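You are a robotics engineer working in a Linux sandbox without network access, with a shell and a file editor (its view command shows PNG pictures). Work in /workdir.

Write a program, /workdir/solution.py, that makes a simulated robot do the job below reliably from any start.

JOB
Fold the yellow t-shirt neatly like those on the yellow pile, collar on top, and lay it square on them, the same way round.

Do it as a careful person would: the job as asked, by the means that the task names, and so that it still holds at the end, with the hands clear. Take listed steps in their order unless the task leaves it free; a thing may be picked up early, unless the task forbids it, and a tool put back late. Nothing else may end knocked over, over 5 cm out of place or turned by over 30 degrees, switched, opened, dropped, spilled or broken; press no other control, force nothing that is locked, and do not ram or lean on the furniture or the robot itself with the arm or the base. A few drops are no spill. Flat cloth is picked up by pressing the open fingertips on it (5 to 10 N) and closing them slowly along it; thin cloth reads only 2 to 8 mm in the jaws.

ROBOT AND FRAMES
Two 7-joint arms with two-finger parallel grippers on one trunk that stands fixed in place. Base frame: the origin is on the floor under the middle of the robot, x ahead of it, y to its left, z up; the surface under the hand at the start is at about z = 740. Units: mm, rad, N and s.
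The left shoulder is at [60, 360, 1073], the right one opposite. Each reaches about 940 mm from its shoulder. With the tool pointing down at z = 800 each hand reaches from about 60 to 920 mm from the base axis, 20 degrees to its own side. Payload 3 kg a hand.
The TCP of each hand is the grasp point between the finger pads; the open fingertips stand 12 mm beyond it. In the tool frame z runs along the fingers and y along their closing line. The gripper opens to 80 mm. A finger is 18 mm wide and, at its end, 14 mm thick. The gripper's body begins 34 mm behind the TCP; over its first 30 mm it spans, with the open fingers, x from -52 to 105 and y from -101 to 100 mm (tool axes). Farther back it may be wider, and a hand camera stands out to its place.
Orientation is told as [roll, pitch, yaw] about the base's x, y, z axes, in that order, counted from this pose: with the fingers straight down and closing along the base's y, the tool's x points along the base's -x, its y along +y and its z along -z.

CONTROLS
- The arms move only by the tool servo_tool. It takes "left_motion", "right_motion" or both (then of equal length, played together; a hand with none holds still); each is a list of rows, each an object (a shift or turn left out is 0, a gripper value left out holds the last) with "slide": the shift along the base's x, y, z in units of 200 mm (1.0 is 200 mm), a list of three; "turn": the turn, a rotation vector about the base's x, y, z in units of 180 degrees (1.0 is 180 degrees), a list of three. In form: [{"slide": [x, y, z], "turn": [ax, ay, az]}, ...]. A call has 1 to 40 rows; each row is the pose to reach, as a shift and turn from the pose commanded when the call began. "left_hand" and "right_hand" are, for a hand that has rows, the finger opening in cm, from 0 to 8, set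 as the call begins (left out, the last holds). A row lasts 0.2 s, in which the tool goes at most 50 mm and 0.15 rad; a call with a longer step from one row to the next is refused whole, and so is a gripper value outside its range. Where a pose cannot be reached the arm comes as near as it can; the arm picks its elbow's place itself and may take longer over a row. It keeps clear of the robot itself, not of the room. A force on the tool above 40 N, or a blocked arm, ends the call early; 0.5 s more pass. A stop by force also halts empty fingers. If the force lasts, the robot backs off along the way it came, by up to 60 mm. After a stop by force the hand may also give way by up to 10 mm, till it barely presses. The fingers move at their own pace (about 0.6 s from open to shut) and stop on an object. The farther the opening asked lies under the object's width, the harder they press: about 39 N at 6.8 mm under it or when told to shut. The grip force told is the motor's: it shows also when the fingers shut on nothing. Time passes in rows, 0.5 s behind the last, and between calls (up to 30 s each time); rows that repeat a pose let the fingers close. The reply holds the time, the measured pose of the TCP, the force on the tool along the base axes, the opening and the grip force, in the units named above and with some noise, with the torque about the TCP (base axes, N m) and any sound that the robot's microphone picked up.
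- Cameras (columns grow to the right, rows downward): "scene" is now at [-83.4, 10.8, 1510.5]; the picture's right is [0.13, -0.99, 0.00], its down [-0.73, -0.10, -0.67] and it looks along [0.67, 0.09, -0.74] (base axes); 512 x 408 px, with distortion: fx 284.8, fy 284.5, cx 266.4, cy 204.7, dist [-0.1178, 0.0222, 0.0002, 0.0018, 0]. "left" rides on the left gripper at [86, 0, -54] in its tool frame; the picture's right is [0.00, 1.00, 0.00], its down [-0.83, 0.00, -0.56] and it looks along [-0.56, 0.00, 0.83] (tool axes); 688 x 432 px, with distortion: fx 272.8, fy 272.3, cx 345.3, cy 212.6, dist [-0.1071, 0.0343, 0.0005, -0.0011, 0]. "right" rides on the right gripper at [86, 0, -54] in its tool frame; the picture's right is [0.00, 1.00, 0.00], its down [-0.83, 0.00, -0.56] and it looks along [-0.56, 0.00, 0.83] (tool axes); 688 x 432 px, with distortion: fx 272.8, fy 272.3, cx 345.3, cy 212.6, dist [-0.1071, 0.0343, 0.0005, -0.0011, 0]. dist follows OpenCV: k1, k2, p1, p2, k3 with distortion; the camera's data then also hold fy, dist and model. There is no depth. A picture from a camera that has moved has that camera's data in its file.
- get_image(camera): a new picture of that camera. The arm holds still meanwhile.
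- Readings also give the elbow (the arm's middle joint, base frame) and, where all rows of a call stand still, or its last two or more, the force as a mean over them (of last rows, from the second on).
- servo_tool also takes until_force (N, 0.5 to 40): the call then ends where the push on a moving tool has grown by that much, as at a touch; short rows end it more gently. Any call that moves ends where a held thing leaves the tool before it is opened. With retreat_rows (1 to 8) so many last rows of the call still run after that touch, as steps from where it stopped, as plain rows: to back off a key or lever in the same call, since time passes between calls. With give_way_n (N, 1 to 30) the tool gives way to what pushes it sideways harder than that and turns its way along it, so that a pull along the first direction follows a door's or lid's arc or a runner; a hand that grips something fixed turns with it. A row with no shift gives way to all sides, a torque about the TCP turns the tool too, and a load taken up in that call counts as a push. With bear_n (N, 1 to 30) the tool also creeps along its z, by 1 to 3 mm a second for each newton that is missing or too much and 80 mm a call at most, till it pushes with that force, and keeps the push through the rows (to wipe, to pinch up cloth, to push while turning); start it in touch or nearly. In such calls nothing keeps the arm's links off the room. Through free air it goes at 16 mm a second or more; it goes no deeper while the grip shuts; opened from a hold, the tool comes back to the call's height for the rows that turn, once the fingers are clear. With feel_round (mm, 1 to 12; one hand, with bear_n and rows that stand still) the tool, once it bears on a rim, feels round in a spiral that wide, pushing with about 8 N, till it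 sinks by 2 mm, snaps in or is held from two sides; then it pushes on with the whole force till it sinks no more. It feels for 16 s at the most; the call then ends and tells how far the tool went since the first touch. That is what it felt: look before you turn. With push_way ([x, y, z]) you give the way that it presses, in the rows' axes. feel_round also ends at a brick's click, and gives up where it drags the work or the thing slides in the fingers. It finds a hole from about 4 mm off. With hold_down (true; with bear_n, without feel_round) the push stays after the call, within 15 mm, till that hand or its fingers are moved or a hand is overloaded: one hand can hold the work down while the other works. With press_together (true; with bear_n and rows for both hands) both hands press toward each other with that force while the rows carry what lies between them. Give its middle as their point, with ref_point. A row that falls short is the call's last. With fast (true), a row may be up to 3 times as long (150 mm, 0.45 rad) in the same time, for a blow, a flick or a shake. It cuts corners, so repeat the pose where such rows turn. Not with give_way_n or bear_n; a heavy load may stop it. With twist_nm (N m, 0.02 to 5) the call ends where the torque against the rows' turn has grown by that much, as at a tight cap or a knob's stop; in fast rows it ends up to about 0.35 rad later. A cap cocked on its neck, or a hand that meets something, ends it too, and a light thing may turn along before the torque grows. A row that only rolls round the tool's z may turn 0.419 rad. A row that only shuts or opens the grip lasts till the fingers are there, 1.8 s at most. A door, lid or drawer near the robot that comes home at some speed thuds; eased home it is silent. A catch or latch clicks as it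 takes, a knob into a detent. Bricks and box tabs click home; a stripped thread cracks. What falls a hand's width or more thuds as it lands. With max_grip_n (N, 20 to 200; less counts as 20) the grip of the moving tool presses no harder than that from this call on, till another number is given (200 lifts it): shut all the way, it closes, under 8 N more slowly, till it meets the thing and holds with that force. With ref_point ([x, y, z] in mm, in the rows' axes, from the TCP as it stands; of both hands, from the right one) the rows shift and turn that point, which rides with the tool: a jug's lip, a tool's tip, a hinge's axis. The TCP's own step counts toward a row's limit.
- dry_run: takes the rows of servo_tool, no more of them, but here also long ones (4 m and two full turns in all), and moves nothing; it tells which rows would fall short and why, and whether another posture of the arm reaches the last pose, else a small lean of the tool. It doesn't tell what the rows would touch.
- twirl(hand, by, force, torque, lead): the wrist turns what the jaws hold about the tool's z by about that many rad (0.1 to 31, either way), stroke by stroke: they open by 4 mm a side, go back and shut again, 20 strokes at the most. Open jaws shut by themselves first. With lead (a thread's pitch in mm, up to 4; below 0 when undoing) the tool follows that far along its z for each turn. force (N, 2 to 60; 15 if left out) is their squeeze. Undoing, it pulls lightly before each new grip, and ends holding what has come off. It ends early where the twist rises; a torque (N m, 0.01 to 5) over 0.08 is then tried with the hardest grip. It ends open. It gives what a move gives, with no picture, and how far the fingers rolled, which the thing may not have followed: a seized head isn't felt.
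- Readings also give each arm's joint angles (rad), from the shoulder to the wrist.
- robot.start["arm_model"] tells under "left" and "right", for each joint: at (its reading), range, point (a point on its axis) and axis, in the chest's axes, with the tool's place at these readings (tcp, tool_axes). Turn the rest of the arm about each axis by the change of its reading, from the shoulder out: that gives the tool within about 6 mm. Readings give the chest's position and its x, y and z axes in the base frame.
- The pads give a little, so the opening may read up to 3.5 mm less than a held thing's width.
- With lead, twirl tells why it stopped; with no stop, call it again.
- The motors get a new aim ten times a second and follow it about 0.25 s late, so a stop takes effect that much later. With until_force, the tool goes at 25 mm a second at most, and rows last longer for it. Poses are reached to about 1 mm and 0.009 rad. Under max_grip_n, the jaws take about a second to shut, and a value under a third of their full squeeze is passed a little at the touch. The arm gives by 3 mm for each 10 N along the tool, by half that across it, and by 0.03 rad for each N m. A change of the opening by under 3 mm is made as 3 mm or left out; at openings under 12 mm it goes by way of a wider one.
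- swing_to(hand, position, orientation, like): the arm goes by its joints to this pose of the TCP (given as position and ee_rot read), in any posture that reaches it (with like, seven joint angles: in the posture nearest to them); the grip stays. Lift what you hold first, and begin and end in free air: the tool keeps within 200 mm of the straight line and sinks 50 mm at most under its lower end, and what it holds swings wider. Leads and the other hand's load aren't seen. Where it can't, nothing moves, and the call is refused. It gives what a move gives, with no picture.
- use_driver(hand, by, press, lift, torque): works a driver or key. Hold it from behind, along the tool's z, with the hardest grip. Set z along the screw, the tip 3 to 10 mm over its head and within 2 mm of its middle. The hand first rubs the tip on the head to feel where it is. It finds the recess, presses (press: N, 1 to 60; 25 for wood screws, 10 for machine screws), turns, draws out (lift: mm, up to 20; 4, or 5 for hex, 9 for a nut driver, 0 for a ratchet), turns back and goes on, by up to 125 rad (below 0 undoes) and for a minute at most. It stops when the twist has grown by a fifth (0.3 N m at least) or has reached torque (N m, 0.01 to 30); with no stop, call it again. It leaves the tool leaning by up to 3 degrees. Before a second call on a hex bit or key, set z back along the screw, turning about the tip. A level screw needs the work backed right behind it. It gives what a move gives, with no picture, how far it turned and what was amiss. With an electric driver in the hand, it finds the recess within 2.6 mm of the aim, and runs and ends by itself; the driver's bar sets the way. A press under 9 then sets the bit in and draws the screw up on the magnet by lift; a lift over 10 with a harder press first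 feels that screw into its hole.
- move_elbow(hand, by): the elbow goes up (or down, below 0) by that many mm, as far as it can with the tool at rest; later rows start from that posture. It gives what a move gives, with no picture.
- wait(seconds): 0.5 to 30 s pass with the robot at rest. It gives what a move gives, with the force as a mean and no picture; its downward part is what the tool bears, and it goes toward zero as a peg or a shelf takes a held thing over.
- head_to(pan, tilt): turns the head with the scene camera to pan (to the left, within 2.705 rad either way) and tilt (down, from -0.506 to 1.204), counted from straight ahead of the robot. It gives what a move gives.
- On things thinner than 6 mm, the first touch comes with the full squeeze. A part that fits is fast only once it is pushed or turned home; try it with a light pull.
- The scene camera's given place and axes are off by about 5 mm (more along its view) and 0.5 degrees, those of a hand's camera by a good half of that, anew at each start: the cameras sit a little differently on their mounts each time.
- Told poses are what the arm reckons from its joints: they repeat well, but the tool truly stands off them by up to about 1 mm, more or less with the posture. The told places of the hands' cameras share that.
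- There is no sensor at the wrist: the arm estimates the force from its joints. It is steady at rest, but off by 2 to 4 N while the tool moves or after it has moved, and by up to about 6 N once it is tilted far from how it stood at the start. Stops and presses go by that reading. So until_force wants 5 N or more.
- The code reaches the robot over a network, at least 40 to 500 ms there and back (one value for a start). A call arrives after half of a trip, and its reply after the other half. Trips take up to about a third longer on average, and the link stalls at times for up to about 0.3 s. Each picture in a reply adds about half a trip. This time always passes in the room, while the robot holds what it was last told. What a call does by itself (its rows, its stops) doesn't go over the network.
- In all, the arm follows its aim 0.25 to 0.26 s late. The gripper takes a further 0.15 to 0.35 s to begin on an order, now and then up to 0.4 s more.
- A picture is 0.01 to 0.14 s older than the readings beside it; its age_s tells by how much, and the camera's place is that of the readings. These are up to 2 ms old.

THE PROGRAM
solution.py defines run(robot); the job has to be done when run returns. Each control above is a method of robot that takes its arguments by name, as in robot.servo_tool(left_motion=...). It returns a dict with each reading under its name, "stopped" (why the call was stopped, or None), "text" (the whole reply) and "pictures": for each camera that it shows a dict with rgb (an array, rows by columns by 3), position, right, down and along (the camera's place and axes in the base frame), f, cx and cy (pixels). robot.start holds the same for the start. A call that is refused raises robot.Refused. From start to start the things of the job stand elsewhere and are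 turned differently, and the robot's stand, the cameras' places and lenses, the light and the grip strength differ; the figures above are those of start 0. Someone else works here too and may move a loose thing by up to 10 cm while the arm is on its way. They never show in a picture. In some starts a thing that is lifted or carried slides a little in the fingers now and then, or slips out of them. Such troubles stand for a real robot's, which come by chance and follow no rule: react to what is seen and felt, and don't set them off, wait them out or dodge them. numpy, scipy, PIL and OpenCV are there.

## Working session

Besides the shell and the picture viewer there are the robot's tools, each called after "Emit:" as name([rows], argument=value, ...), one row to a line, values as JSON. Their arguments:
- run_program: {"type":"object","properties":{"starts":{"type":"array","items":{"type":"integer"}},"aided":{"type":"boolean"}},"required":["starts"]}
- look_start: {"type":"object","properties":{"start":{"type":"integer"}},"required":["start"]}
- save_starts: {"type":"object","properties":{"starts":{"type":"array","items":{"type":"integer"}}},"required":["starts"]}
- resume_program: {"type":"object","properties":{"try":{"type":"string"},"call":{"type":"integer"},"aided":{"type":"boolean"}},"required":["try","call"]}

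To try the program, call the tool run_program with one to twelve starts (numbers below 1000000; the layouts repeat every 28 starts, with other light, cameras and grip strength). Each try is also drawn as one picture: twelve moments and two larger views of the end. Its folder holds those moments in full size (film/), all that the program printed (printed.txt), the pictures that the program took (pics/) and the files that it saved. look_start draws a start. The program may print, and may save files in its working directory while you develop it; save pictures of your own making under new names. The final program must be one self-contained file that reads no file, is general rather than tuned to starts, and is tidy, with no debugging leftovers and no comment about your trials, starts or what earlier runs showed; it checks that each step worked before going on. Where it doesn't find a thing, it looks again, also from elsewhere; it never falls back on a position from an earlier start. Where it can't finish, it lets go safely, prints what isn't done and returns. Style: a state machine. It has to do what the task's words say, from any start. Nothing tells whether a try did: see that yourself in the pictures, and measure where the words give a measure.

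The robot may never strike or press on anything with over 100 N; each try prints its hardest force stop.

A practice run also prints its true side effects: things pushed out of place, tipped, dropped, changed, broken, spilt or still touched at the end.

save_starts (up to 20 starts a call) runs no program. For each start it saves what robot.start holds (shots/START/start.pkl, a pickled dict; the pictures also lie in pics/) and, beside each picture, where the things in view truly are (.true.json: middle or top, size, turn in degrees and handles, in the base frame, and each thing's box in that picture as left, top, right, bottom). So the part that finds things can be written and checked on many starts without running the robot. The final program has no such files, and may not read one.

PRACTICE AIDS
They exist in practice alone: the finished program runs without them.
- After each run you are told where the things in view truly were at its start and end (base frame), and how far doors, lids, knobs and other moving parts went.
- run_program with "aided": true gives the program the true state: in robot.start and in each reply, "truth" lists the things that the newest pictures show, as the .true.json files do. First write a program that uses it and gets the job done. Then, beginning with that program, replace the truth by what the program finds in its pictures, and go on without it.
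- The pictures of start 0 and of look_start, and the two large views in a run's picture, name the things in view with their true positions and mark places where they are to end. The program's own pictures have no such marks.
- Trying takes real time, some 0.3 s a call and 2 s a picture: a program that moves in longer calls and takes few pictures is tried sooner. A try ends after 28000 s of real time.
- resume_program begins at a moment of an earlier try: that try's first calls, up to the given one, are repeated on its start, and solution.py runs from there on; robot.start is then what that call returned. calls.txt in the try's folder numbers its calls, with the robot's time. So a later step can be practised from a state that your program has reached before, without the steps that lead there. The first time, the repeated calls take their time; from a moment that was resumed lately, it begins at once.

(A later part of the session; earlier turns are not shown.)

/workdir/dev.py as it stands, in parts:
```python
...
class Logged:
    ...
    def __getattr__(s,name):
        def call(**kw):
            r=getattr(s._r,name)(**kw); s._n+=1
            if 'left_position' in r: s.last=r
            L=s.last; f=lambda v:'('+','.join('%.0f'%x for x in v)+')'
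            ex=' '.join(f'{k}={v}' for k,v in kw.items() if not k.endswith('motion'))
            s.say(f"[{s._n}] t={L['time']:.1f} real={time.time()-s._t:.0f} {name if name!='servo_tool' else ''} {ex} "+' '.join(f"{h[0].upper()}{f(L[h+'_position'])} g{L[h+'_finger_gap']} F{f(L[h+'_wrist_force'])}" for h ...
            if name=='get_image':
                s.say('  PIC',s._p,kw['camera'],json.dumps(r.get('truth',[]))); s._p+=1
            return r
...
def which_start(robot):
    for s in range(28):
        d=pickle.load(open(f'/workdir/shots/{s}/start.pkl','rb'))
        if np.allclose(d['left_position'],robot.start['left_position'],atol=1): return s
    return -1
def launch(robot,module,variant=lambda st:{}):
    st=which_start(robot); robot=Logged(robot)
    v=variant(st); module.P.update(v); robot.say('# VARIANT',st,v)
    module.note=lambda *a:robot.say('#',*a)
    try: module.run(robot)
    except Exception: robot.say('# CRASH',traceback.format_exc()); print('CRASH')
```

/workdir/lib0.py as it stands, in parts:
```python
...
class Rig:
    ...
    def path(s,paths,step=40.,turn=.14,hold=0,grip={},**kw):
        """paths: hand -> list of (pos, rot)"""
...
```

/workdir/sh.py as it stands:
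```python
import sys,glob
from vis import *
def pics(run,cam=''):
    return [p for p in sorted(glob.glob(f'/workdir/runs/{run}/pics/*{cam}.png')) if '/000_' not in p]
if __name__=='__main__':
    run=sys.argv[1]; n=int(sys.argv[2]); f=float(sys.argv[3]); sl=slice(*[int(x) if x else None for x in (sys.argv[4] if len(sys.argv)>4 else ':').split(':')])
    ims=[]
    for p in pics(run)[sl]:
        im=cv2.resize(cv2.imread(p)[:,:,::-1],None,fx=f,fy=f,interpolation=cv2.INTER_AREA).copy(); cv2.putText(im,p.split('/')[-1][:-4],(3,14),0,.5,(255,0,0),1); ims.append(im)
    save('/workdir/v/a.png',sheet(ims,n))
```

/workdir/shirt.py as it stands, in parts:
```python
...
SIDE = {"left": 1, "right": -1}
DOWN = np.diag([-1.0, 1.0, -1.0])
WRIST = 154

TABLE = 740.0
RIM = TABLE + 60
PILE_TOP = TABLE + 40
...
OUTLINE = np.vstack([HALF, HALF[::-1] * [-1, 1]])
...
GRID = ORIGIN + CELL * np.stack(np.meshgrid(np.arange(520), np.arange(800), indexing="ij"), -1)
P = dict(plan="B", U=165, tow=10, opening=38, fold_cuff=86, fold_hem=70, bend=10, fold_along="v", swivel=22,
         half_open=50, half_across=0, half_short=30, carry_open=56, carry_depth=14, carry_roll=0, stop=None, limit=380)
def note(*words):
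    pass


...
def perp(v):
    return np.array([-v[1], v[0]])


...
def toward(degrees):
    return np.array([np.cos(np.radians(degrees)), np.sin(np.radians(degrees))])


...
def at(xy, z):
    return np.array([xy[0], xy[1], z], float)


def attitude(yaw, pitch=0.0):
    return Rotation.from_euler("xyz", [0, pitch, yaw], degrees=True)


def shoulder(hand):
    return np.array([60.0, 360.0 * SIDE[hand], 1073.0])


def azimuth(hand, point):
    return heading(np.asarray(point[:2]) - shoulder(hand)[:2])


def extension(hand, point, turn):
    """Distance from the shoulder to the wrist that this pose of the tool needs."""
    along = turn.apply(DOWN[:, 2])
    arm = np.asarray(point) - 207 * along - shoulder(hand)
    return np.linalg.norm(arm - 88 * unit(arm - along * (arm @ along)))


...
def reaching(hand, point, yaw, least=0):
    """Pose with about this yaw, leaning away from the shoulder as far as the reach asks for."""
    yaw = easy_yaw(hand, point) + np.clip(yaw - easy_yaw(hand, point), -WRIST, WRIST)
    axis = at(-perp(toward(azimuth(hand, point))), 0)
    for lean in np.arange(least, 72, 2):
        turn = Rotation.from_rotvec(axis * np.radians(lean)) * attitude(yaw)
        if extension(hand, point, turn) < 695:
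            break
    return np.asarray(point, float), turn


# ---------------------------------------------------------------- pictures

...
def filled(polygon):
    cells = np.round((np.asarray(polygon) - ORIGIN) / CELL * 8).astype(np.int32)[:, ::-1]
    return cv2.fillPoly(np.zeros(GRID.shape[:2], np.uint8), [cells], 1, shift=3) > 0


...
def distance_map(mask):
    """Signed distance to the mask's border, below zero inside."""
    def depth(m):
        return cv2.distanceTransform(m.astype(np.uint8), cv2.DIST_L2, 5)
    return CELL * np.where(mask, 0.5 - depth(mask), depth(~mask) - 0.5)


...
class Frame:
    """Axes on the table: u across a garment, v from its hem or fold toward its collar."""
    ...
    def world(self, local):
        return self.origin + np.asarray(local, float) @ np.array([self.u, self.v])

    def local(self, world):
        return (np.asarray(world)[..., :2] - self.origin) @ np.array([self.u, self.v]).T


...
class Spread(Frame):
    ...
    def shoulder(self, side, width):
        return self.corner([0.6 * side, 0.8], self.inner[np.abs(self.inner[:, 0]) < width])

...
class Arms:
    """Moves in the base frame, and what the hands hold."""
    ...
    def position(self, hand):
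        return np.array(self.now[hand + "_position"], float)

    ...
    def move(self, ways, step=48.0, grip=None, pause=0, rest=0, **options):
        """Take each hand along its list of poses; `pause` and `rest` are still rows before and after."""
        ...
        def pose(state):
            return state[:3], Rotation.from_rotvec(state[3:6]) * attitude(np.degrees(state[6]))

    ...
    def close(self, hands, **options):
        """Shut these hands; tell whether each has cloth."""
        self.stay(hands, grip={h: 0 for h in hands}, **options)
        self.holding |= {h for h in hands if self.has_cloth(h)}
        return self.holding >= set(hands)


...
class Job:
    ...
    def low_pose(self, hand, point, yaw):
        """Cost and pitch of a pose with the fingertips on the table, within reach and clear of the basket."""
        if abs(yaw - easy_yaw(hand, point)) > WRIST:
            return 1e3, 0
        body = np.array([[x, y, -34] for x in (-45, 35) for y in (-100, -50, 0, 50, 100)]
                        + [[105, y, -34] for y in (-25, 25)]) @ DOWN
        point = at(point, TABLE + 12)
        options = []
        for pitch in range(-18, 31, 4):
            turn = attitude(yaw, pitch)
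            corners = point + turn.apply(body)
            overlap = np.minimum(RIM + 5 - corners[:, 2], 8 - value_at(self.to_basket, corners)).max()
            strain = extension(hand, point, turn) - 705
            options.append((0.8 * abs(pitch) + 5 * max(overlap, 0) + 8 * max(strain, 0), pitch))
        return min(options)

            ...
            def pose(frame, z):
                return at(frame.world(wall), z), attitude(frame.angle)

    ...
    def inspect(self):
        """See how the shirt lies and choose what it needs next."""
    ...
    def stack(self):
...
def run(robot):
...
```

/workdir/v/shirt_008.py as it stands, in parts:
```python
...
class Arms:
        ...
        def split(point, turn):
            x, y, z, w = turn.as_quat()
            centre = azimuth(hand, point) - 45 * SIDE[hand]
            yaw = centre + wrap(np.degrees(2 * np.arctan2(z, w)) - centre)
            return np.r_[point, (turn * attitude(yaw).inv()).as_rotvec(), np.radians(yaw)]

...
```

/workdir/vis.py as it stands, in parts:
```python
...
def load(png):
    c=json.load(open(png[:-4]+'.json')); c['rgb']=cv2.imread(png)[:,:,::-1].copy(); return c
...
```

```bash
        cloud = np.stack(np.meshgrid(top[0] + steps, top[1] + steps, low + np.arange(-80, 100, 5.0)), -1).reshape(-1, 3)
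        for camera in (hand, "scene"):
            cloud = cloud[self.shot(camera).shows_cloth(cloud)]
        if len(cloud) < 50:
            raise Setback("the lower end of the shirt was not found")
        low = np.sort(cloud[:, 2])[5]
        return at(np.median(cloud[cloud[:, 2] < low + 14], 0), low + 18), ahead

    def hang_point(self, holder):
        return np.array([max(540, self.near + 100), -20 if holder == "left" else -150, 1450])

    def shake_out(self):
        """Pass the shirt from hand to hand by its lowest point till it hangs between two far corners."""
        arms = self.arms
        holder = min(arms.holding)
        hand, top = OTHER[holder], self.hang_point(holder)
        if abs(arms.now["head pan, tilt"][1] - 0.5) > 0.05:
            arms.call("head_to", pan=-0.1, tilt=0.5)
        arms.move({holder: [(top, sideways(holder, -50))],
                   hand: [((top[0] - 80, top[1] + SIDE[hand] * 300, 1170), sideways(hand))]}, grip={hand: 80}, rest=2)
        if holder == "right" and self.basket_home is None:
            return self.make_room
        tip, ahead = self.lowest_point(holder)
        arms.move({hand: [(tip - 100 * ahead, None), (tip + 5 * ahead, None)]}, step=45)
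        if not arms.close([hand]):
            arms.move({hand: [(tip - 200 * ahead, None)]}, grip={hand: 80}, pause=3)
            return self.shake_out
        self.regrasps.append(hand)
        self.span = np.linalg.norm(tip - arms.position(holder))
        note("regrasp", len(self.regrasps), hand, "length %.0f" % self.span)
        if len(self.regrasps) >= 3 and self.span > 425 or len(self.regrasps) >= 4 and self.span > 350:
            return self.find_corner
        arms.move({h: [((top[0], -70 + SIDE[h] * 0.4 * self.span, 1300), sideways(h, -45))] for h in HANDS})
        arms.stay([holder], rows=4, grip={holder: 80})
        return self.shake_out

    def make_room(self):
        """Slide the emptied basket to the table's left edge."""
        self.measure_basket(self.look("left", self.basket.origin, 420), self.basket.origin)
        self.basket_home = self.basket
        self.slide_basket(Frame((self.basket.origin[0], min(self.left_edge, 500) - self.basket_width / 2 - 10), 0))
        return self.shake_out

    def find_corner(self):
        """Lay the shirt down as a triangle, keep the hem's corner and take the triangle's tip."""
        arms, half = self.arms, 0.47 * self.span
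        x, y = max(self.near + 30, 400), -50
        arms.move({h: [((560, y + SIDE[h] * 0.9 * half, 1250), sideways(h, -40)),
                       reaching(h, (x + 270, y + SIDE[h] * half, 1080), -80 * SIDE[h], least=20)] for h in HANDS}, rest=2)
        arms.move({h: [reaching(h, (x + dx, y + SIDE[h] * half, z), -85 * SIDE[h], least=6)
                       for dx, z in ((230, 1010), (40, 830), (0, 795))] for h in HANDS}, step=35)
        arms.call("head_to", pan=-0.15, tilt=0.8)
        points = GRID[self.shirt_in(self.shot("scene").plan(TABLE + 8))]
        tip = (points[points[:, 0] > points[:, 0].max() - 45][:, 1].mean() - y) / half
        keeper = self.regrasps[0]
        if self.span > 425 and tip * SIDE[keeper] < -0.15:
            keeper = OTHER[keeper]
        hand = OTHER[keeper]
        note("hem hand", keeper, "apex at %.2f" % tip)
        self.let_go([hand], 60)
        shot = self.look(hand, (x + 150, y + SIDE[hand] * 20), 400, -60 * SIDE[hand])
        mask = self.shirt_in(shot.plan(TABLE + 8))
        held = arms.position(keeper)[:2]
        points = GRID[mask] - held
        distance = np.linalg.norm(points, axis=1)
        angle = np.degrees(np.arctan2(points[:, 0], points[:, 1] * SIDE[hand]))
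        edge = angle[(distance > 150) & (distance < 300)].max()
        on_edge = (distance > 100) & (distance < 310) & (distance * np.radians(edge - angle) < 22)
        corner = points[on_edge][distance[on_edge].argmax()]
        along = unit(corner)
        outward = perp(along) * -SIDE[hand]
        spot = held + along * max(np.linalg.norm(corner) - 35, 200)
        band = np.abs((GRID[mask] - spot) @ along) < 8
        spot = spot + outward * (((GRID[mask][band] - spot) @ outward).max() - 6)
        note("corner", (held + corner).round(), "spot", spot.round())
        yaw = easy_yaw(hand, spot) + wrap(heading(outward) - 90 - easy_yaw(hand, spot), 180)
        self.pinch({hand: Pinch(0, spot, yaw, self.low_pose(hand, spot, yaw)[1], yaw)}, 36, thickness=8)
        span = self.lay_out(np.array([max(self.near + 30, 370), y]), 90, {h: -85 * SIDE[h] for h in HANDS}, 390, 340)
        self.expected = [0] if span < 300 else [100 * SIDE[hand]]
        self.holds = ["first"]
        return self.inspect

    def inspect(self):
        """See how the shirt lies and choose what it needs next."""
        plan = self.look("right", self.lies_around).plan(TABLE + 6)
        mask = self.shirt_in(plan)
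        score, guess = search_outline(mask, plan.red & mask, self.expected)
        self.shirt = shirt = Spread(mask, guess)
        self.face_up = area(plan.red & mask) > 300
        note("inspect %.0f up %d" % (score, self.face_up), shirt)
        if score < 950:
            raise Setback("the shirt does not lie open")
        in_place = self.holds[-1] in ("hem across", "top across")
        if in_place and not self.face_up and shirt.overlap > 0.85:
            self.folded = 0
            return self.fold_side
        if P["plan"] == "A" or self.holds[-1] == "first" or shirt.overlap < 0.7:
            return self.take_shoulders
        return self.take_hem

    def take_pair(self, spots, end, line, fuss, hang, most):
        """Pinch two points of one end, the hands so chosen that the shirt ends face down if it can; lay it out."""
        arms, shirt, options = self.arms, self.shirt, []
        for order in (spots, spots[::-1]):
            points = dict(zip(HANDS, shirt.world(order)))
            between = points["left"] - points["right"]
            first = 90 + wrap(heading(between) - 90)
            if abs(first - 90) > 125:
                continue
            body = shirt.world([0, LENGTH / 2]) - points["right"]
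            stays = (perp(between) @ body > 0) == (line > 135)
            pinches = {h: self.plan_pinch(h, points[h], shirt.angle, fuss,
                                          end + SIDE[h] * toward(line) * np.linalg.norm(between) / 2, line - first)
                       for h in HANDS}
            cost = sum(p.cost for p in pinches.values()) + max(0, 100 - crowding(points)[1])
            options.append((cost + 400 * (self.face_up == stays and line > 135), pinches, points))
        cost, pinches, points = min(options, key=lambda option: option[0])
        near, room = crowding(points)
        note("pair cost %.0f room %.0f" % (cost, room))
        if room > 135:
            self.pinch(pinches, P["opening"])
        else:
            far = OTHER[near]
            arms.move({far: [((450, 280 if far == "left" else -450, 1130), attitude(-30 * SIDE[far]))]})
            self.pinch({near: pinches[near]}, P["opening"])
            arm, turned = points[near] - points[far], 0
            while crowding(points)[1] < 180 and abs(turned) < 70:
                turned -= 3 * SIDE[near]
                points[near] = points[far] + 0.94 * np.linalg.norm(arm) * toward(heading(arm) + turned)
            arms.move({near: [(arms.position(near) + [0, 0, 50], None),
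                              reaching(near, at(points[near], TABLE + 70), arms.yaw(near) + turned, least=15)]})
            self.pinch({far: pinches[far]}, P["opening"])
        self.lay_out(end, line, {h: pinches[h].end_yaw for h in HANDS}, hang, most)

    def take_shoulders(self):
        across = P["plan"] == "A"
        spots = [self.shirt.shoulder(side, P["U"]) for side in (-1, 1)]
        note("shoulders", np.round(spots).tolist())
        end = (self.axis, 40) if across else (max(self.near + 75, 410), -50)
        self.take_pair(spots, np.array(end), 180 if across else 90, 1.0, 345, 2 * P["U"] + 70)
        self.expected = [90 if across else 180]
        self.holds.append("top across" if across else "top")
        return self.inspect

    def take_hem(self):
        spots = [self.shirt.hem(side) for side in (-1, 1)]
        self.take_pair(spots, np.array([self.axis, 70]), 180, 0.6, 390, 340)
        self.expected = [-90]
        self.holds.append("hem across")
        return self.inspect

    def fold_side(self):
        """Fold the nearer side in, or else the other one, by its sleeve and the hem's corner."""
        shirt = self.shirt
        side = -self.folded or (1 if shirt.u[0] < 0 else -1)
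        lines = np.array([P["fold_cuff"], P["fold_hem"]], float)
        hands = HANDS if shirt.v[1] > 0 else HANDS[::-1]
        places = shirt.world(shirt.inner)
        allowed = (places[:, 0] > self.near + 14) & (np.linalg.norm(places - shoulder(hands[0])[:2], axis=1) < 860)
        spots = [shirt.corner([0.7 * side, 0.7], shirt.inner[allowed]), shirt.hem(side)]
        if self.folded:
            u, v = shirt.points.T
            levels = np.arange(40, 341, 20)
            slope, first = np.polyfit(levels, [(-side * u[np.abs(v - level) < 4]).max() for level in levels], 1)
            note("first fold at hem %.0f at collar %.0f" % (first, first + slope * LENGTH))
            lines -= 0.7 * (first + slope * np.array(spots)[:, 1] - lines - 3)
        closing = shirt.angle + 90 * (P["fold_along"] == "u")
        pinches = {h: self.plan_pinch(h, shirt.world(spot), closing) for h, spot in zip(hands, spots)}
        note("side", side, np.round(spots).tolist(), lines.round())
        self.pinch(pinches, P["opening"])
        hinges, ends, yaws = {}, {}, {}
        for h, (u, v), line in zip(hands, spots, lines):
            skew = wrap(pinches[h].yaw + 90 - closing, 180)
            gathered = P["opening"] / 2 * abs(toward(pinches[h].yaw + 90) @ shirt.u)
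            flap = abs(u) - gathered - line
            hinges[h] = shirt.world([side * line, v])
            ends[h] = at(shirt.world([side * (line - flap + P["bend"]), v]), TABLE + 26 + 5 * abs(self.folded))
            yaws[h] = pinches[h].yaw - skew
        self.swing_over(hinges, ends, yaws)
        self.let_go(HANDS)
        plan = self.look("right", shirt.world([0, LENGTH / 2]), 420).plan(TABLE + 8)
        if self.folded:
            self.strip = Block(self.shirt_in(plan), shirt.angle)
            note("strip", self.strip)
            return self.fold_in_half
        self.folded = side
        self.shirt = Spread(self.shirt_in(plan), shirt, side)
        note("one side", self.shirt)
        return self.fold_side

    def fold_in_half(self):
        strip, hand = self.strip, "right"
        if P["half_across"]:
            depth, closing, grip = 16, strip.angle + 90, 16
        else:
            depth, closing, grip = 12, strip.angle, 12 + P["half_open"] / 2
        end = strip.world([0, strip.length - P["half_short"] - grip])
        pinch = self.plan_pinch(hand, strip.world([0, depth]), closing, end=end)
        self.pinch({hand: pinch}, P["half_open"], thickness=10)
        self.swing_over({hand: strip.middle}, {hand: at(end, TABLE + 38)}, {hand: pinch.end_yaw})
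        self.let_go([hand], 44)
        shot = self.look(hand, strip.world([0, 0.75 * strip.length]), 360)
        self.packet = Block(self.shirt_in(shot.plan(TABLE + 16)), strip.angle)
        note("packet", self.packet)
        return self.stack

    def stack(self):
        arms, packet, hand = self.arms, self.packet, "right"
        self.pile = pile = self.measure_pile(self.look(hand, self.pile.middle, 400), self.pile.middle)
        note("pile", pile)
        depth = P["carry_depth"]
        pinch = self.plan_pinch(hand, packet.world([0, depth]), packet.angle, 3.0,
                                pile.world([0, depth]), wrap(pile.angle - packet.angle + 180))
        self.pinch({hand: pinch}, P["carry_open"], thickness=22)
        hang = packet.length - depth
        arms.move({hand: [reaching(hand, at(packet.world([0, along * hang]), TABLE + 15 + up * hang), pinch.yaw)
                          for along, up in ((0.15, 0.35), (0.4, 0.75), (0.75, 1.0), (0.8, 1.4))]}, step=30)
        self.shot("scene")
        yaw = pinch.yaw + wrap(pile.angle - packet.angle + 180)

        def pose(along, z):
            return reaching(hand, at(pile.world([0, along]), z), yaw)

        arms.move({hand: [pose(pile.length + 25, PILE_TOP + hang + 45)]}, step=30, rest=4)
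        self.shot("scene")
        arms.move({hand: [pose(pile.length + 15, PILE_TOP + hang - 5), pose(55, PILE_TOP + 60),
                          pose(depth, PILE_TOP + 28)]}, step=20, rest=1)
        self.shot("scene")
        self.let_go([hand], 56)
        plan = self.look(hand, pile.middle, 360).plan(PILE_TOP + 12)
        mask = min(blobs(plan.cloth, 20000), key=lambda m: np.linalg.norm(GRID[m].mean(0) - pile.middle))
        note("result", Block(mask, pile.angle))
        return self.return_basket

    def return_basket(self):
        self.measure_basket(self.look("left", self.basket.origin - [0, 60], 420), self.basket.origin)
        self.slide_basket(self.basket_home)
        return None

    def recover(self):
        arms = self.arms
        if len(arms.holding) == 2:
            arms.stay(["left"], rows=4, grip={"left": 60})
        arms.move({h: [(at(arms.position(h), max(arms.position(h)[2], 1000)), None)] for h in HANDS},
                  grip={h: 60 for h in HANDS if h not in arms.holding}, pause=3)
        if arms.holding:
            self.regrasps = []
            return self.shake_out
        mask = self.shirt_in(self.look("right", (self.near + 250, -50), 520).plan(TABLE + 15))
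        points = GRID[distance_map(mask) < -22]
        self.heap = points[np.argmin(np.linalg.norm(points - (560, -300), axis=1))]
        return self.pick_up


def run(robot):
    job = Job(robot)
    state, setbacks = job.survey, 0
    while state and job.arms.now["time"] < P["limit"] and setbacks < 5:
        note("STATE", state.__name__)
        try:
            state = state()
        except Setback as trouble:
            note("SETBACK", trouble)
            state, setbacks = job.recover, setbacks + 1
        if state and state.__name__ == P["stop"]:
            break
E
cat v/head.py v/tail.py > shirt.py; sed -i 's/^import cv2$/from collections import namedtuple\n\nimport cv2/' shirt.py; python3 -c "import shirt"
python3 - <<'E'
import sys; sys.path.insert(0,'/workdir')
import shirt as S, numpy as np, pickle, time
from vis import load
from sh import pics
# offline check of the survey's left edge and basket on saved pictures
class R: pass
for st in [0,3,6,7,13,14,16,19,21,22,25,26]:
    run=f'007_start{st}'; ps=pics(run); r=R(); r.start=pickle.load(open(f'shots/{st}/start.pkl','rb'))
    j=S.Job(r); it=iter(ps)
    j.shot=lambda cam:S.Shot(load(next(it)),j.gain[cam],True); j.arms.move=lambda *a,**k:None
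    S.note=lambda *a:print(*a,end=' ')
    import json,glob
    t=[x for x in json.load(open(glob.glob(f'shots/{st}/pics/*scene.true.json')[0]))['things'] if 'basket' in x['name']]
    j.survey(); print('| true',t and (t[0]['centre'][:2],t[0]['yaw']+90))
E
```

```text
basket [703. 162.] [264. 192.] 18.4 near 414.0 left 514.0 Block(741,-591 a26.8 174x213 out1 fill0.94) heap [709. 161.] | true ([704.0, 164.0], 18.0)
basket [651. 104.] [264. 194.] 8.4 near 358.0 left 466.0 Block(754,-594 a-24.1 182x217 out1 fill0.94) heap [654. 102.] | true ([656.0, 108.0], 9.0)
basket [653. 193.] [190. 257.] -6.7 near 316.0 left 512.0 Block(634,-469 a14.0 174x212 out1 fill0.94) heap [653. 190.] | true ([652.0, 195.0], -7.0)
basket [567. 112.] [188. 258.] 0.0 near 282.0 left 468.0 Block(431,-559 a16.0 178x215 out2 fill0.94) heap [566. 110.] | true ([564.0, 113.0], -1.0)
basket [499. 110.] [192. 261.] -29.1 near 280.0 left 470.0 Block(482,-672 a-11.4 179x213 out1 fill0.94) heap [495. 104.] | true ([498.0, 108.0], -29.0)
basket [679. 110.] [192. 260.] -13.8 near 358.0 left 466.0 Block(761,-656 a-26.7 181x217 out1 fill0.93) heap [679. 105.] | true ([685.0, 111.0], -14.0)
basket [694. 114.] [261. 192.] 9.0 near 464.0 left 472.0 Block(719,-667 a20.4 179x219 out1 fill0.94) heap [698. 113.] | true ([696.0, 112.0], 9.0)
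basket [693. 113.] [263. 193.] 7.0 near 362.0 left 472.0 Block(720,-578 a17.3 176x214 out1 fill0.94) heap [696. 111.] | true ([693.0, 113.0], 7.0)
basket [630. 178.] [260. 191.] 14.0 near 360.0 left 464.0 Block(755,-637 a-8.9 178x215 out1 fill0.94) heap [633. 178.] | true ([635.0, 180.0], 14.0)
basket [509. 174.] [194. 263.] -3.6 near 280.0 left 470.0 Block(424,-555 a-0.3 176x214 out1 fill0.95) heap [509. 171.] | true ([508.0, 174.0], -3.0)
basket [602. 157.] [266. 195.] 2.9 near 362.0 left 474.0 Block(628,-655 a18.3 178x213 out1 fill0.94) heap [603. 154.] | true ([602.0, 156.0], 3.0)
basket [670. 140.] [261. 191.] 25.8 near 414.0 left 520.0 Block(567,-614 a-4.5 179x214 out2 fill0.95) heap [675. 140.] | true ([677.0, 138.0], 25.0)
```

```bash
cd /workdir; python3 - <<'E'
s=open('dev.py').read()
s=s.replace('''+(f" STOP {r['stopped']}"''','''+' E '+' '.join(f(L[h+'_elbow']) for h in('left','right'))+' Q '+' '.join(','.join('%.2f'%x for x in L[h+'_joint angles']) for h in('left','right'))+(f" STOP {r['stopped']}"''')
open('dev.py','w').write(s)
E
cat > hybrid.py <<'E'
"""Dev: real (or mock) arms, imagined shirt."""
import inspect,numpy as np,shirt as S
def caller(): return [f.function for f in inspect.stack(0)]
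def install(angle,face):
    W=dict(F=None,up=face)
    S.Arms.has_cloth=lambda s,h:s.now[h+'_finger_gap']<30
    J=S.Job; real_shot=J.shot; real_lay=J.lay_out; real_pinch=J.pinch
    rect=lambda w,a,b:np.array([[-w,a],[w,a],[w,b],[-w,b]],float)
    class Fake:
        def __init__(s,job): s.job=job; s.c=caller()
        def shows_cloth(s,p):
            t=s.job.arms.position(min(s.job.arms.holding)); L=440 if s.job.regrasps else 250
            return (np.linalg.norm(p[:,:2]-t[:2],axis=1)<30)&(p[:,2]>t[2]-L)
        def plan(s,z):
            j=s.job; s.red=np.zeros(S.GRID.shape[:2],bool); F=W['F']
            if 'find_corner' in s.c:
                if len(j.arms.holding)==2: W['ends']=[j.arms.position(h)[:2] for h in S.HANDS]
                l,r=W['ends']; s.cloth=S.filled([l,r,r*.6+l*.4+[230,0]])
            elif 'inspect' in s.c or 'recover' in s.c:
                if F is None: F=S.Frame((450,-50),0)
                s.cloth=S.filled(F.world(S.OUTLINE))
                if W['up']: s.red=S.filled(F.world(rect(40,230,260)))
            elif 'fold_side' in s.c:
                o=S.OUTLINE.copy()
                if j.folded: o[:,0]=np.clip(o[:,0],-85,85)
                else: side=1 if F.u[0]<0 else -1; o[:,0]=side*np.minimum(o[:,0]*side,85)
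                s.cloth=S.filled(F.world(o))
            elif 'fold_in_half' in s.c: s.cloth=S.filled(F.world(rect(85,195,410)))
            return s
    def shot(s,cam):
        c=caller()
        if any(n in c for n in('survey','make_room','return_basket','stack')) and cam!='scene': return real_shot(s,cam)
        return Fake(s)
    def pinch(s,pinches,*a,**k):
        if W['F'] is not None:
            for h,p in pinches.items(): W[h]=W['F'].local(p.point)
        return real_pinch(s,pinches,*a,**k)
    def lay(s,end,line,*a):
        r=real_lay(s,end,line,*a); drag=90 if line>135 else 180
        if 'find_corner' in caller():
            W['F']=S.Frame(end+[150,-180],angle) if angle>50 else S.Frame(end+[150,180],angle) if angle<-50 else S.Frame(end-[10,0],angle)
            if abs(angle)>50: W['F']=S.Frame(end+[205,0]-165*S.toward(angle),angle)
        else:
            v=(W['left'][1]+W['right'][1])/2; a=drag if v>200 else drag+180
            W['F']=F=S.Frame(end-v*S.toward(a),a)
            if np.sign(F.u@S.toward(line))!=np.sign(W['left'][0]): W['up']=not W['up']
        return r
    def pick_up(s):
        s.arms.move({'left':[S.reaching('left',S.at(s.heap,960),0)]}); s.arms.close(['left']); s.regrasps=[]
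        return s.shake_out
    J.shot=shot; J.lay_out=lay; J.pinch=pinch; J.pick_up=pick_up
E
cat > mock.py <<'E'
import sys,pickle,numpy as np,traceback
from scipy.spatial.transform import Rotation as Rot
import shirt as S, kin, hybrid
from vis import load
from sh import pics
class Mock:
    Refused=RuntimeError
    def __init__(s,st):
        s.start=pickle.load(open(f'shots/{st}/start.pkl','rb')); s.ps=pics(f'007_start{st}'); s.n=0
        s.pose={h:(np.array(s.start[h+'_position']),Rot.identity()) for h in S.HANDS}; s.gap={h:80 for h in S.HANDS}; s.t=0; s.ht=(0,.8)
    def reply(s,**k):
        r=dict(time=s.t,stopped=None,text='',**k); r['head pan, tilt']=s.ht
        for h in S.HANDS: r.update({h+'_position':s.pose[h][0].tolist(),h+'_ee_rot':s.pose[h][1].as_euler('xyz').tolist(),h+'_finger_gap':s.gap[h],h+'_elbow':[60,360*S.SIDE[h],1400]})
        return r
    def head_to(s,pan,tilt): s.ht=(pan,tilt); s.t+=1; return s.reply()
    def move_elbow(s,**k): return s.reply()
    def servo_tool(s,**k):
        for h in S.HANDS:
            rows=k.get(h+'_motion')
            if not rows: continue
            assert 1<=len(rows)<=40
            p0,q0=s.pose[h]; pp,qq=p0,q0; worst=0
            for r in rows:
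                p=p0+200*np.array(r['slide']); q=Rot.from_rotvec(np.pi*np.array(r['turn']))*q0
                assert np.linalg.norm(p-pp)<=50 and (q*qq.inv()).magnitude()<=.15,(np.linalg.norm(p-pp),(q*qq.inv()).magnitude())
                pp,qq=p,q; e=S.extension(h,p,q)
                if e>worst: worst,wp=e,(p.round(),q.as_euler('xyz',degrees=True).round())
            if worst>716: print('   UNREACH',hybrid.caller()[3:6],h,'%.0f'%worst,*wp)
            s.pose[h]=(pp,qq)
            if h+'_hand' in k: s.gap[h]=k[h+'_hand']*10 or 3
            n=len(rows)
        s.t+=.2*n+.7; return s.reply()
    def get_image(s,camera):
        c=hybrid.caller(); i=s.n if 'survey' in c else 1 if 'stack' in c else 2; s.n+=1
        return s.reply(pictures={camera:load(s.ps[i])})
if __name__=='__main__':
    st,angle,face,plan=int(sys.argv[1]),float(sys.argv[2]),int(sys.argv[3]),sys.argv[4]
    hybrid.install(angle,face); S.P['plan']=plan
    def slide(s,goal): s.basket=goal; s.to_basket=S.distance_map(S.filled(goal.world([[-95,-130],[95,-130],[95,130],[-95,130]])))
    S.Job.slide_basket=slide
    S.note=lambda *a:print('#',*a) if '-v' in sys.argv or a[0]=='pinch' and float(a[3].split()[1])>45 or a[0]=='SETBACK' or a[0].startswith('pair') else None
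    print('=====',sys.argv[1:]); m=Mock(st); S.run(m); print('time',m.t)
E
python3 mock.py 16 105 1 B -v 2>&1 | cut -c1-170; for a in "16 105 1 A" "16 -105 0 A" "0 0 1 A" "13 -105 1 B" "14 105 0 B"; do python3 mock.py $a; done
```

```text
===== ['16', '105', '1', 'B', '-v']
# STATE survey
# basket [694. 114.] [261. 192.] 9.0
# near 464.0 left 472.0 Block(719,-667 a20.4 179x219 out1 fill0.94) heap [698. 113.]
# STATE pick_up
# STATE shake_out
# regrasp 1 right length 227
# STATE shake_out
# STATE make_room
# basket [694. 114.] [261. 192.] 9.0
# STATE shake_out
# regrasp 2 left length 417
# STATE shake_out
# regrasp 3 right length 417
# STATE shake_out
# regrasp 4 left length 417
# STATE find_corner
# hem hand right apex at -0.18
# corner [724. -90.] spot [ 692. -105.]
# pinch left [ 692. -105.] cost 0 yaw -146 pitch 2 end -146
# span 233 -> 340
# STATE inspect
# inspect 1636 up 1 Spread(742,-209 a104.8 ov1.00 top-0 hem [-143.   11.] [143.  12.] cuff [-181.  339.] [222. 315.] area 137)
# STATE take_shoulders
# shoulders [[-158.0, 354.0], [160.0, 352.0]]
# pair cost 43 room 153
# pinch left [807. 172.] cost 40 yaw -135 pitch 10 end -60
# pinch right [499.  92.] cost 3 yaw 15 pitch -2 end 90
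# span 308 -> 400
# STATE inspect
# inspect 1662 up 1 Spread(892,-49 a-179.8 ov1.00 top-0 hem [-142.   13.] [142.  12.] cuff [-223.  315.] [223. 313.] area 138)
# STATE take_hem
# pair cost 612 room 279
# pinch left [879.  93.] cost 86 yaw -195 pitch 30 end -105
# pinch right [ 879. -191.] cost 126 yaw 150 pitch 26 end 210
# span 275 -> 340
   UNREACH ['move', 'carry', 'lay_out'] right 731 [831.  70. 767.] [   3.   70. -148.]
   UNREACH ['move', 'let_go', 'lay_out'] right 731 [831.  70. 767.] [   3.   70. -148.]
# STATE inspect
# inspect 1634 up 1 Spread(665,82 a-89.7 ov1.00 top-0 hem [-142.   14.] [143.  12.] cuff [-222.  315.] [186. 335.] area 136)
# STATE take_hem
# pair cost 70 room 103
# pinch right [523.  69.] cost 62 yaw 30 pitch -2 end 210
# pinch left [807.  69.] cost 7 yaw -180 pitch 6 end 0
# span 258 -> 340
   UNREACH ['move', 'carry', 'lay_out'] right 731 [831.  70. 767.] [   3.   70. -147.]
   UNREACH ['move', 'let_go', 'lay_out'] right 731 [831.  70. 767.] [   3.   70. -147.]
# STATE inspect
# inspect 1632 up 0 Spread(665,84 a-89.7 ov1.00 top-0 hem [-142.   14.] [143.  12.] cuff [-222.  315.] [186. 335.] area 136)
# STATE fold_side
# side 1 [[185.0, 336.0], [143.0, 12.0]] [86. 70.]
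# pinch right [ 482. -253.] cost 2 yaw 180 pitch -2 end 180
# pinch left [523.  71.] cost 2 yaw -180 pitch -2 end -180
# one side Spread(666,84 a-89.8 ov1.00 top0 hem [-141.   13.] [73. 12.] cuff [-222.  315.] [ 74. 374.] area 104)
# STATE fold_side
# first fold at hem 86 at collar 88
# side -1 [[-220.0, 316.0], [-141.0, 13.0]] [87. 61.]
# pinch right [ 888. -231.] cost 18 yaw 180 pitch 22 end 180
# pinch left [807.  71.] cost 5 yaw -180 pitch 6 end -180
# strip Block(665,-120 a-90.0 172x410 out-1 fill0.98)
# STATE fold_in_half
# pinch right [665.  73.] cost 3 yaw 180 pitch -2 end 180
# packet Block(665,-219 a-90.0 172x216 out-1 fill1.00)
# STATE stack
# pile Block(719,-667 a20.4 179x219 out1 fill0.94)
# pinch right [ 665. -125.] cost 3 yaw 180 pitch -2 end 110
# result Block(715,-668 a20.4 171x210 out1 fill0.94)
# STATE return_basket
# basket [694. 114.] [261. 192.] 9.0
time 284.0999999999999
===== ['16', '105', '1', 'A']
# pair cost 110 room 153
# pinch right [499.  92.] cost 70 yaw 15 pitch -2 end 195
   UNREACH ['move', 'carry', 'lay_out'] right 742 [861.  40. 767.] [-28.  67. 176.]
   UNREACH ['move', 'let_go', 'lay_out'] right 742 [861.  40. 767.] [-28.  67. 176.]
time 213.59999999999997
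===== ['16', '-105', '0', 'A']
# pair cost 474 room 115
# pinch right [ 807. -272.] cost 71 yaw 165 pitch -2 end 210
   UNREACH ['move', 'carry', 'lay_out'] right 742 [861.  40. 767.] [   9.   70. -144.]
   UNREACH ['move', 'let_go', 'lay_out'] right 742 [861.  40. 767.] [   9.   70. -144.]
# pair cost 87 room 122
# pinch right [508.  40.] cost 71 yaw -0 pitch -2 end 195
   UNREACH ['move', 'carry', 'lay_out'] right 742 [861.  40. 767.] [-29.  67. 176.]
   UNREACH ['move', 'let_go', 'lay_out'] right 742 [861.  40. 767.] [-29.  67. 176.]
time 264.8999999999999
===== ['0', '0', '1', 'A']
# pair cost 474 room 301
# pinch right [ 786. -210.] cost 71 yaw 90 pitch -2 end 195
   UNREACH ['move', 'carry', 'lay_out'] right 742 [861.  40. 767.] [-29.  67. 176.]
   UNREACH ['move', 'let_go', 'lay_out'] right 742 [861.  40. 767.] [-29.  67. 176.]
# pair cost 87 room 122
# pinch right [508.  41.] cost 71 yaw -0 pitch -2 end 195
   UNREACH ['move', 'carry', 'lay_out'] right 742 [861.  40. 767.] [-29.  67. 176.]
   UNREACH ['move', 'let_go', 'lay_out'] right 742 [861.  40. 767.] [-29.  67. 176.]
time 240.5999999999999
===== ['13', '-105', '1', 'B']
# pair cost 6 room 122
# pair cost 406 room 277
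# pair cost 6 room 116
time 281.7999999999999
===== ['14', '105', '0', 'B']
# pair cost 52 room 135
# pinch right [701. 172.] cost 49 yaw 225 pitch 22 end 120
# pair cost 416 room 277
# pair cost 16 room 110
time 276.4999999999999
```

```bash
cd /workdir; python3 - <<'E'
s=open('shirt.py').read()
a=s.index("    axis = at(-perp(toward(azimuth(hand, point))), 0)\n"); b=s.index("# ---------------------------------------------------------------- pictures")
s=s[:a]+'''    axis = at(-perp(toward(azimuth(hand, point))), 0)
    turns = Rotation.from_rotvec(axis * np.radians(np.arange(0, 72, 2))[:, None]) * attitude(yaw)
    clear = point[2] + (turns.as_matrix()[:, 2] @ BODY.T).min(1) > TABLE + 9
    clear[0] = True
    costs = [10 * max(extension(hand, point, turns[i]) - 695, 0) + abs(2 * i - least) for i in np.flatnonzero(clear)]
    return np.asarray(point, float), turns[np.flatnonzero(clear)[np.argmin(costs)]]


'''+s[b:]
s=s.replace('''WRIST = 154
''','''WRIST = 154
BODY = np.array([[x, y, -34] for x in (-45, 35) for y in (-100, -50, 0, 50, 100)]
                + [[105, y, -34] for y in (-25, 25)]) @ DOWN
''')
s=s.replace('''        body = np.array([[x, y, -34] for x in (-45, 35) for y in (-100, -50, 0, 50, 100)]
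                        + [[105, y, -34] for y in (-25, 25)]) @ DOWN
''','').replace("turn.apply(body)","turn.apply(BODY)")
s=s.replace('''    def take_shoulders(self):''','''    def trail_end(self, half_span, length):
        """Where the hands end when they trail the shirt to the left, between the pile and the end of their reach."""
        farthest = shoulder("right")[1] + np.sqrt(850 ** 2 - (self.axis + half_span - shoulder("right")[0]) ** 2)
        return np.array([self.axis, max(min(farthest, 80), GRID[self.pile.mask][:, 1].max() + length + 25)])

    def take_shoulders(self):''')
s=s.replace('end = (self.axis, 40) if across','end = self.trail_end(P["U"], 355) if across').replace('np.array([self.axis, 70])','self.trail_end(143, 400)')
s=s.replace('        note("pile", pile)\n','        note("pile", pile)\n')
open('shirt.py','w').write(s)
s=open('hybrid.py').read()
s=s.replace("    J.shot=shot;","    real_t=J.tighten; J.tighten=lambda s,most:real_t(s,most-(45 if 'take_pair' in caller() else 0))\n    J.shot=shot;")
open('hybrid.py','w').write(s)
E
cat > solution.py <<'E'
import sys
sys.path.insert(0,'/workdir')
import shirt,dev,hybrid
V={16:(105,1,'B'),0:(105,1,'A'),13:(-105,1,'B'),14:(105,0,'B'),7:(0,1,'A'),6:(0,0,'B'),3:(-105,0,'A'),19:(105,0,'A'),21:(-105,0,'B'),22:(105,1,'A'),9:(-105,1,'B'),26:(0,1,'B')}
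def run(robot):
    a,f,p=V[dev.which_start(robot)]; hybrid.install(a,f)
    dev.launch(robot,shirt,lambda st:dict(limit=400,plan=p,half_across=st%2,fold_along='uv'[st%3>0]))
E
for a in "16 105 1 A" "16 -105 0 B" "0 0 1 A" "13 -105 1 B"; do python3 mock.py $a; done
```

```text
===== ['16', '105', '1', 'A']
# pair cost 62 room 153
time 201.59999999999997
===== ['16', '-105', '0', 'B']
# pair cost 6 room 115
# pair cost 178 room 279
# pinch left [879.  93.] cost 86 yaw -195 pitch 30 end -105
# pinch right [ 879. -191.] cost 92 yaw 150 pitch 26 end 225
time 251.39999999999998
===== ['0', '0', '1', 'A']
# pair cost 426 room 301
# pair cost 45 room 135
time 241.39999999999995
===== ['13', '-105', '1', 'B']
# pair cost 6 room 122
# pair cost 406 room 277
# pair cost 6 room 112
time 279.59999999999997
```

Emit:
run_program(starts=[16,0,13,14,7,6,3,19,21,22,9,26], aided=true)

```text
start 16: the program ran to its end; ended at 332 s after 155 calls; force stops 4, the hardest at 40 N; side effects: none; picture: runs/009_start16/film.png
truly, at the start (base frame, mm): yellow t-shirt middle [704.0, 103.0, 778.0], its own corners (two of the hem, then the upper outer ends) [[685.0, 71.0, 746.0], [685.0, 130.0, 746.0], [661.0, 186.0, 746.0], [752.0, 67.0, 746.0]], the middle of its top edge [707.0, 147.0, 792.0], 18% lying open; felt basket middle [696.0, 112.0, 770.0], turned -81.0 degrees
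truly, at the end (base frame, mm): yellow t-shirt middle [701.0, 355.0, 774.0], its own corners (two of the hem, then the upper outer ends) [[677.0, 327.0, 746.0], [688.0, 386.0, 746.0], [672.0, 444.0, 746.0], [743.0, 312.0, 746.0]], the middle of its top edge [714.0, 404.0, 786.0], 19% lying open

start 0: the program ran to its end; ended at 303 s after 154 calls; force stops 4, the hardest at 40 N; side effects: pressed on partition with the arm or base; picture: runs/009_start0/film.png
truly, at the start (base frame, mm): yellow t-shirt middle [713.0, 156.0, 778.0], its own corners (two of the hem, then the upper outer ends) [[699.0, 122.0, 746.0], [691.0, 181.0, 746.0], [659.0, 232.0, 746.0], [766.0, 128.0, 746.0]], the middle of its top edge [710.0, 201.0, 792.0], 19% lying open; felt basket middle [704.0, 164.0, 770.0], turned -72.0 degrees
truly, at the end (base frame, mm): yellow t-shirt middle [711.0, 385.0, 774.0], its own corners (two of the hem, then the upper outer ends) [[686.0, 356.0, 746.0], [696.0, 414.0, 746.0], [682.0, 472.0, 746.0], [751.0, 340.0, 746.0]], the middle of its top edge [723.0, 433.0, 787.0], 19% lying open

start 13: the program ran to its end; ended at 139 s after 69 calls; force stops 0; side effects: none; picture: runs/009_start13/film.png
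truly, at the start (base frame, mm): yellow t-shirt middle [499.0, 96.0, 778.0], its own corners (two of the hem, then the upper outer ends) [[464.0, 83.0, 746.0], [502.0, 129.0, 746.0], [517.0, 187.0, 746.0], [514.0, 38.0, 746.0]], the middle of its top edge [529.0, 129.0, 792.0], 18% lying open; felt basket middle [498.0, 108.0, 770.0], turned -119.0 degrees
truly, at the end (base frame, mm): yellow t-shirt middle [506.0, 353.0, 774.0], its own corners (two of the hem, then the upper outer ends) [[482.0, 325.0, 746.0], [492.0, 384.0, 746.0], [478.0, 442.0, 746.0], [547.0, 310.0, 746.0]], the middle of its top edge [519.0, 401.0, 786.0], 19% lying open

start 14: the program ran to its end; ended at 241 s after 98 calls; force stops 2, the hardest at 40 N; side effects: none; picture: runs/009_start14/film.png
truly, at the start (base frame, mm): yellow t-shirt middle [689.0, 100.0, 778.0], its own corners (two of the hem, then the upper outer ends) [[659.0, 78.0, 746.0], [683.0, 132.0, 746.0], [683.0, 193.0, 746.0], [719.0, 48.0, 746.0]], the middle of its top edge [709.0, 139.0, 792.0], 19% lying open; felt basket middle [685.0, 111.0, 770.0], turned -104.0 degrees
truly, at the end (base frame, mm): yellow t-shirt middle [693.0, 353.0, 775.0], its own corners (two of the hem, then the upper outer ends) [[669.0, 324.0, 746.0], [679.0, 382.0, 746.0], [664.0, 440.0, 746.0], [734.0, 309.0, 746.0]], the middle of its top edge [705.0, 398.0, 790.0], 19% lying open

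start 7: the program ran to its end; ended at 146 s after 69 calls; force stops 1, the hardest at 40 N; side effects: none; picture: runs/009_start7/film.png
truly, at the start (base frame, mm): yellow t-shirt middle [571.0, 102.0, 778.0], its own corners (two of the hem, then the upper outer ends) [[546.0, 74.0, 746.0], [558.0, 133.0, 746.0], [544.0, 191.0, 746.0], [611.0, 58.0, 746.0]], the middle of its top edge [582.0, 145.0, 792.0], 19% lying open; felt basket middle [564.0, 113.0, 770.0], turned -91.0 degrees
truly, at the end (base frame, mm): yellow t-shirt middle [569.0, 356.0, 774.0], its own corners (two of the hem, then the upper outer ends) [[544.0, 328.0, 746.0], [553.0, 386.0, 746.0], [540.0, 445.0, 746.0], [610.0, 313.0, 746.0]], the middle of its top edge [581.0, 405.0, 786.0], 20% lying open; felt basket middle [562.0, 367.0, 770.0], turned -90.0 degrees

start 6: the program ran to its end; ended at 149 s after 69 calls; force stops 1, the hardest at 40 N; side effects: none; picture: runs/009_start6/film.png
truly, at the start (base frame, mm): yellow t-shirt middle [657.0, 184.0, 778.0], its own corners (two of the hem, then the upper outer ends) [[630.0, 159.0, 746.0], [647.0, 216.0, 746.0], [639.0, 275.0, 746.0], [693.0, 136.0, 746.0]], the middle of its top edge [672.0, 226.0, 792.0], 18% lying open; felt basket middle [652.0, 195.0, 770.0], turned -97.0 degrees
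truly, at the end (base frame, mm): yellow t-shirt middle [661.0, 388.0, 774.0], its own corners (two of the hem, then the upper outer ends) [[636.0, 360.0, 746.0], [647.0, 418.0, 746.0], [632.0, 477.0, 746.0], [702.0, 344.0, 746.0]], the middle of its top edge [673.0, 436.0, 787.0], 19% lying open

start 3: the program ran to its end; ended at 222 s after 104 calls; force stops 3, the hardest at 40 N; side effects: none; picture: runs/009_start3/film.png
truly, at the start (base frame, mm): yellow t-shirt middle [664.0, 99.0, 778.0], its own corners (two of the hem, then the upper outer ends) [[645.0, 67.0, 746.0], [646.0, 126.0, 746.0], [622.0, 182.0, 746.0], [711.0, 62.0, 746.0]], the middle of its top edge [667.0, 143.0, 792.0], 19% lying open; felt basket middle [656.0, 108.0, 770.0], turned -81.0 degrees
truly, at the end (base frame, mm): yellow t-shirt middle [665.0, 351.0, 775.0], its own corners (two of the hem, then the upper outer ends) [[641.0, 322.0, 746.0], [651.0, 380.0, 746.0], [636.0, 438.0, 746.0], [707.0, 307.0, 746.0]], the middle of its top edge [677.0, 400.0, 788.0], 19% lying open

start 19: the program ran to its end; ended at 258 s after 106 calls; force stops 0; side effects: none; picture: runs/009_start19/film.png
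truly, at the start (base frame, mm): yellow t-shirt middle [700.0, 103.0, 778.0], its own corners (two of the hem, then the upper outer ends) [[680.0, 72.0, 746.0], [683.0, 132.0, 746.0], [661.0, 188.0, 746.0], [747.0, 66.0, 746.0]], the middle of its top edge [705.0, 147.0, 792.0], 18% lying open; felt basket middle [693.0, 113.0, 770.0], turned -83.0 degrees
truly, at the end (base frame, mm): yellow t-shirt middle [702.0, 110.0, 773.0], its own corners (two of the hem, then the upper outer ends) [[681.0, 82.0, 746.0], [684.0, 139.0, 746.0], [662.0, 195.0, 746.0], [749.0, 73.0, 746.0]], the middle of its top edge [708.0, 160.0, 783.0], 19% lying open; felt basket middle [692.0, 124.0, 770.0], turned -83.0 degrees

start 21: the program ran to its end; ended at 175 s after 70 calls; force stops 1, the hardest at 40 N; side effects: none; picture: runs/009_start21/film.png
truly, at the start (base frame, mm): yellow t-shirt middle [643.0, 171.0, 778.0], its own corners (two of the hem, then the upper outer ends) [[627.0, 138.0, 746.0], [623.0, 198.0, 746.0], [595.0, 251.0, 746.0], [694.0, 139.0, 746.0]], the middle of its top edge [643.0, 216.0, 792.0], 19% lying open; felt basket middle [635.0, 180.0, 770.0], turned -76.0 degrees
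truly, at the end (base frame, mm): yellow t-shirt middle [641.0, 351.0, 774.0], its own corners (two of the hem, then the upper outer ends) [[616.0, 322.0, 746.0], [627.0, 381.0, 746.0], [612.0, 439.0, 746.0], [682.0, 307.0, 746.0]], the middle of its top edge [654.0, 400.0, 787.0], 19% lying open; felt basket middle [634.0, 362.0, 770.0], turned -90.0 degrees

start 22: the program ran to its end; ended at 238 s after 98 calls; force stops 2, the hardest at 40 N; side effects: none; picture: runs/009_start22/film.png
truly, at the start (base frame, mm): yellow t-shirt middle [513.0, 163.0, 778.0], its own corners (two of the hem, then the upper outer ends) [[488.0, 136.0, 746.0], [502.0, 194.0, 746.0], [490.0, 253.0, 746.0], [552.0, 117.0, 746.0]], the middle of its top edge [526.0, 205.0, 792.0], 18% lying open; felt basket middle [508.0, 174.0, 770.0], turned -93.0 degrees
truly, at the end (base frame, mm): yellow t-shirt middle [515.0, 351.0, 774.0], its own corners (two of the hem, then the upper outer ends) [[490.0, 323.0, 746.0], [501.0, 381.0, 746.0], [486.0, 439.0, 746.0], [556.0, 307.0, 746.0]], the middle of its top edge [527.0, 399.0, 786.0], 19% lying open; felt basket middle [509.0, 365.0, 770.0], turned -90.0 degrees

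start 9: the program ran to its end; ended at 213 s after 100 calls; force stops 2, the hardest at 40 N; side effects: none; picture: runs/009_start9/film.png
truly, at the start (base frame, mm): yellow t-shirt middle [719.0, 179.0, 778.0], its own corners (two of the hem, then the upper outer ends) [[688.0, 159.0, 746.0], [714.0, 212.0, 746.0], [716.0, 273.0, 746.0], [747.0, 126.0, 746.0]], the middle of its top edge [740.0, 218.0, 792.0], 19% lying open; felt basket middle [715.0, 191.0, 770.0], turned -106.0 degrees
truly, at the end (base frame, mm): yellow t-shirt middle [725.0, 384.0, 774.0], its own corners (two of the hem, then the upper outer ends) [[700.0, 356.0, 746.0], [710.0, 414.0, 746.0], [697.0, 472.0, 746.0], [766.0, 340.0, 746.0]], the middle of its top edge [737.0, 432.0, 786.0], 19% lying open

start 26: the program ran to its end; ended at 343 s after 149 calls; force stops 3, the hardest at 40 N; side effects: none; picture: runs/009_start26/film.png
truly, at the start (base frame, mm): yellow t-shirt middle [687.0, 131.0, 778.0], its own corners (two of the hem, then the upper outer ends) [[678.0, 95.0, 746.0], [662.0, 152.0, 746.0], [623.0, 199.0, 746.0], [743.0, 110.0, 746.0]], the middle of its top edge [678.0, 174.0, 792.0], 19% lying open; felt basket middle [677.0, 138.0, 770.0], turned -65.0 degrees
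truly, at the end (base frame, mm): yellow t-shirt middle [683.0, 388.0, 774.0], its own corners (two of the hem, then the upper outer ends) [[658.0, 359.0, 746.0], [668.0, 417.0, 746.0], [654.0, 476.0, 746.0], [724.0, 344.0, 746.0]], the middle of its top edge [696.0, 438.0, 785.0], 20% lying open
```

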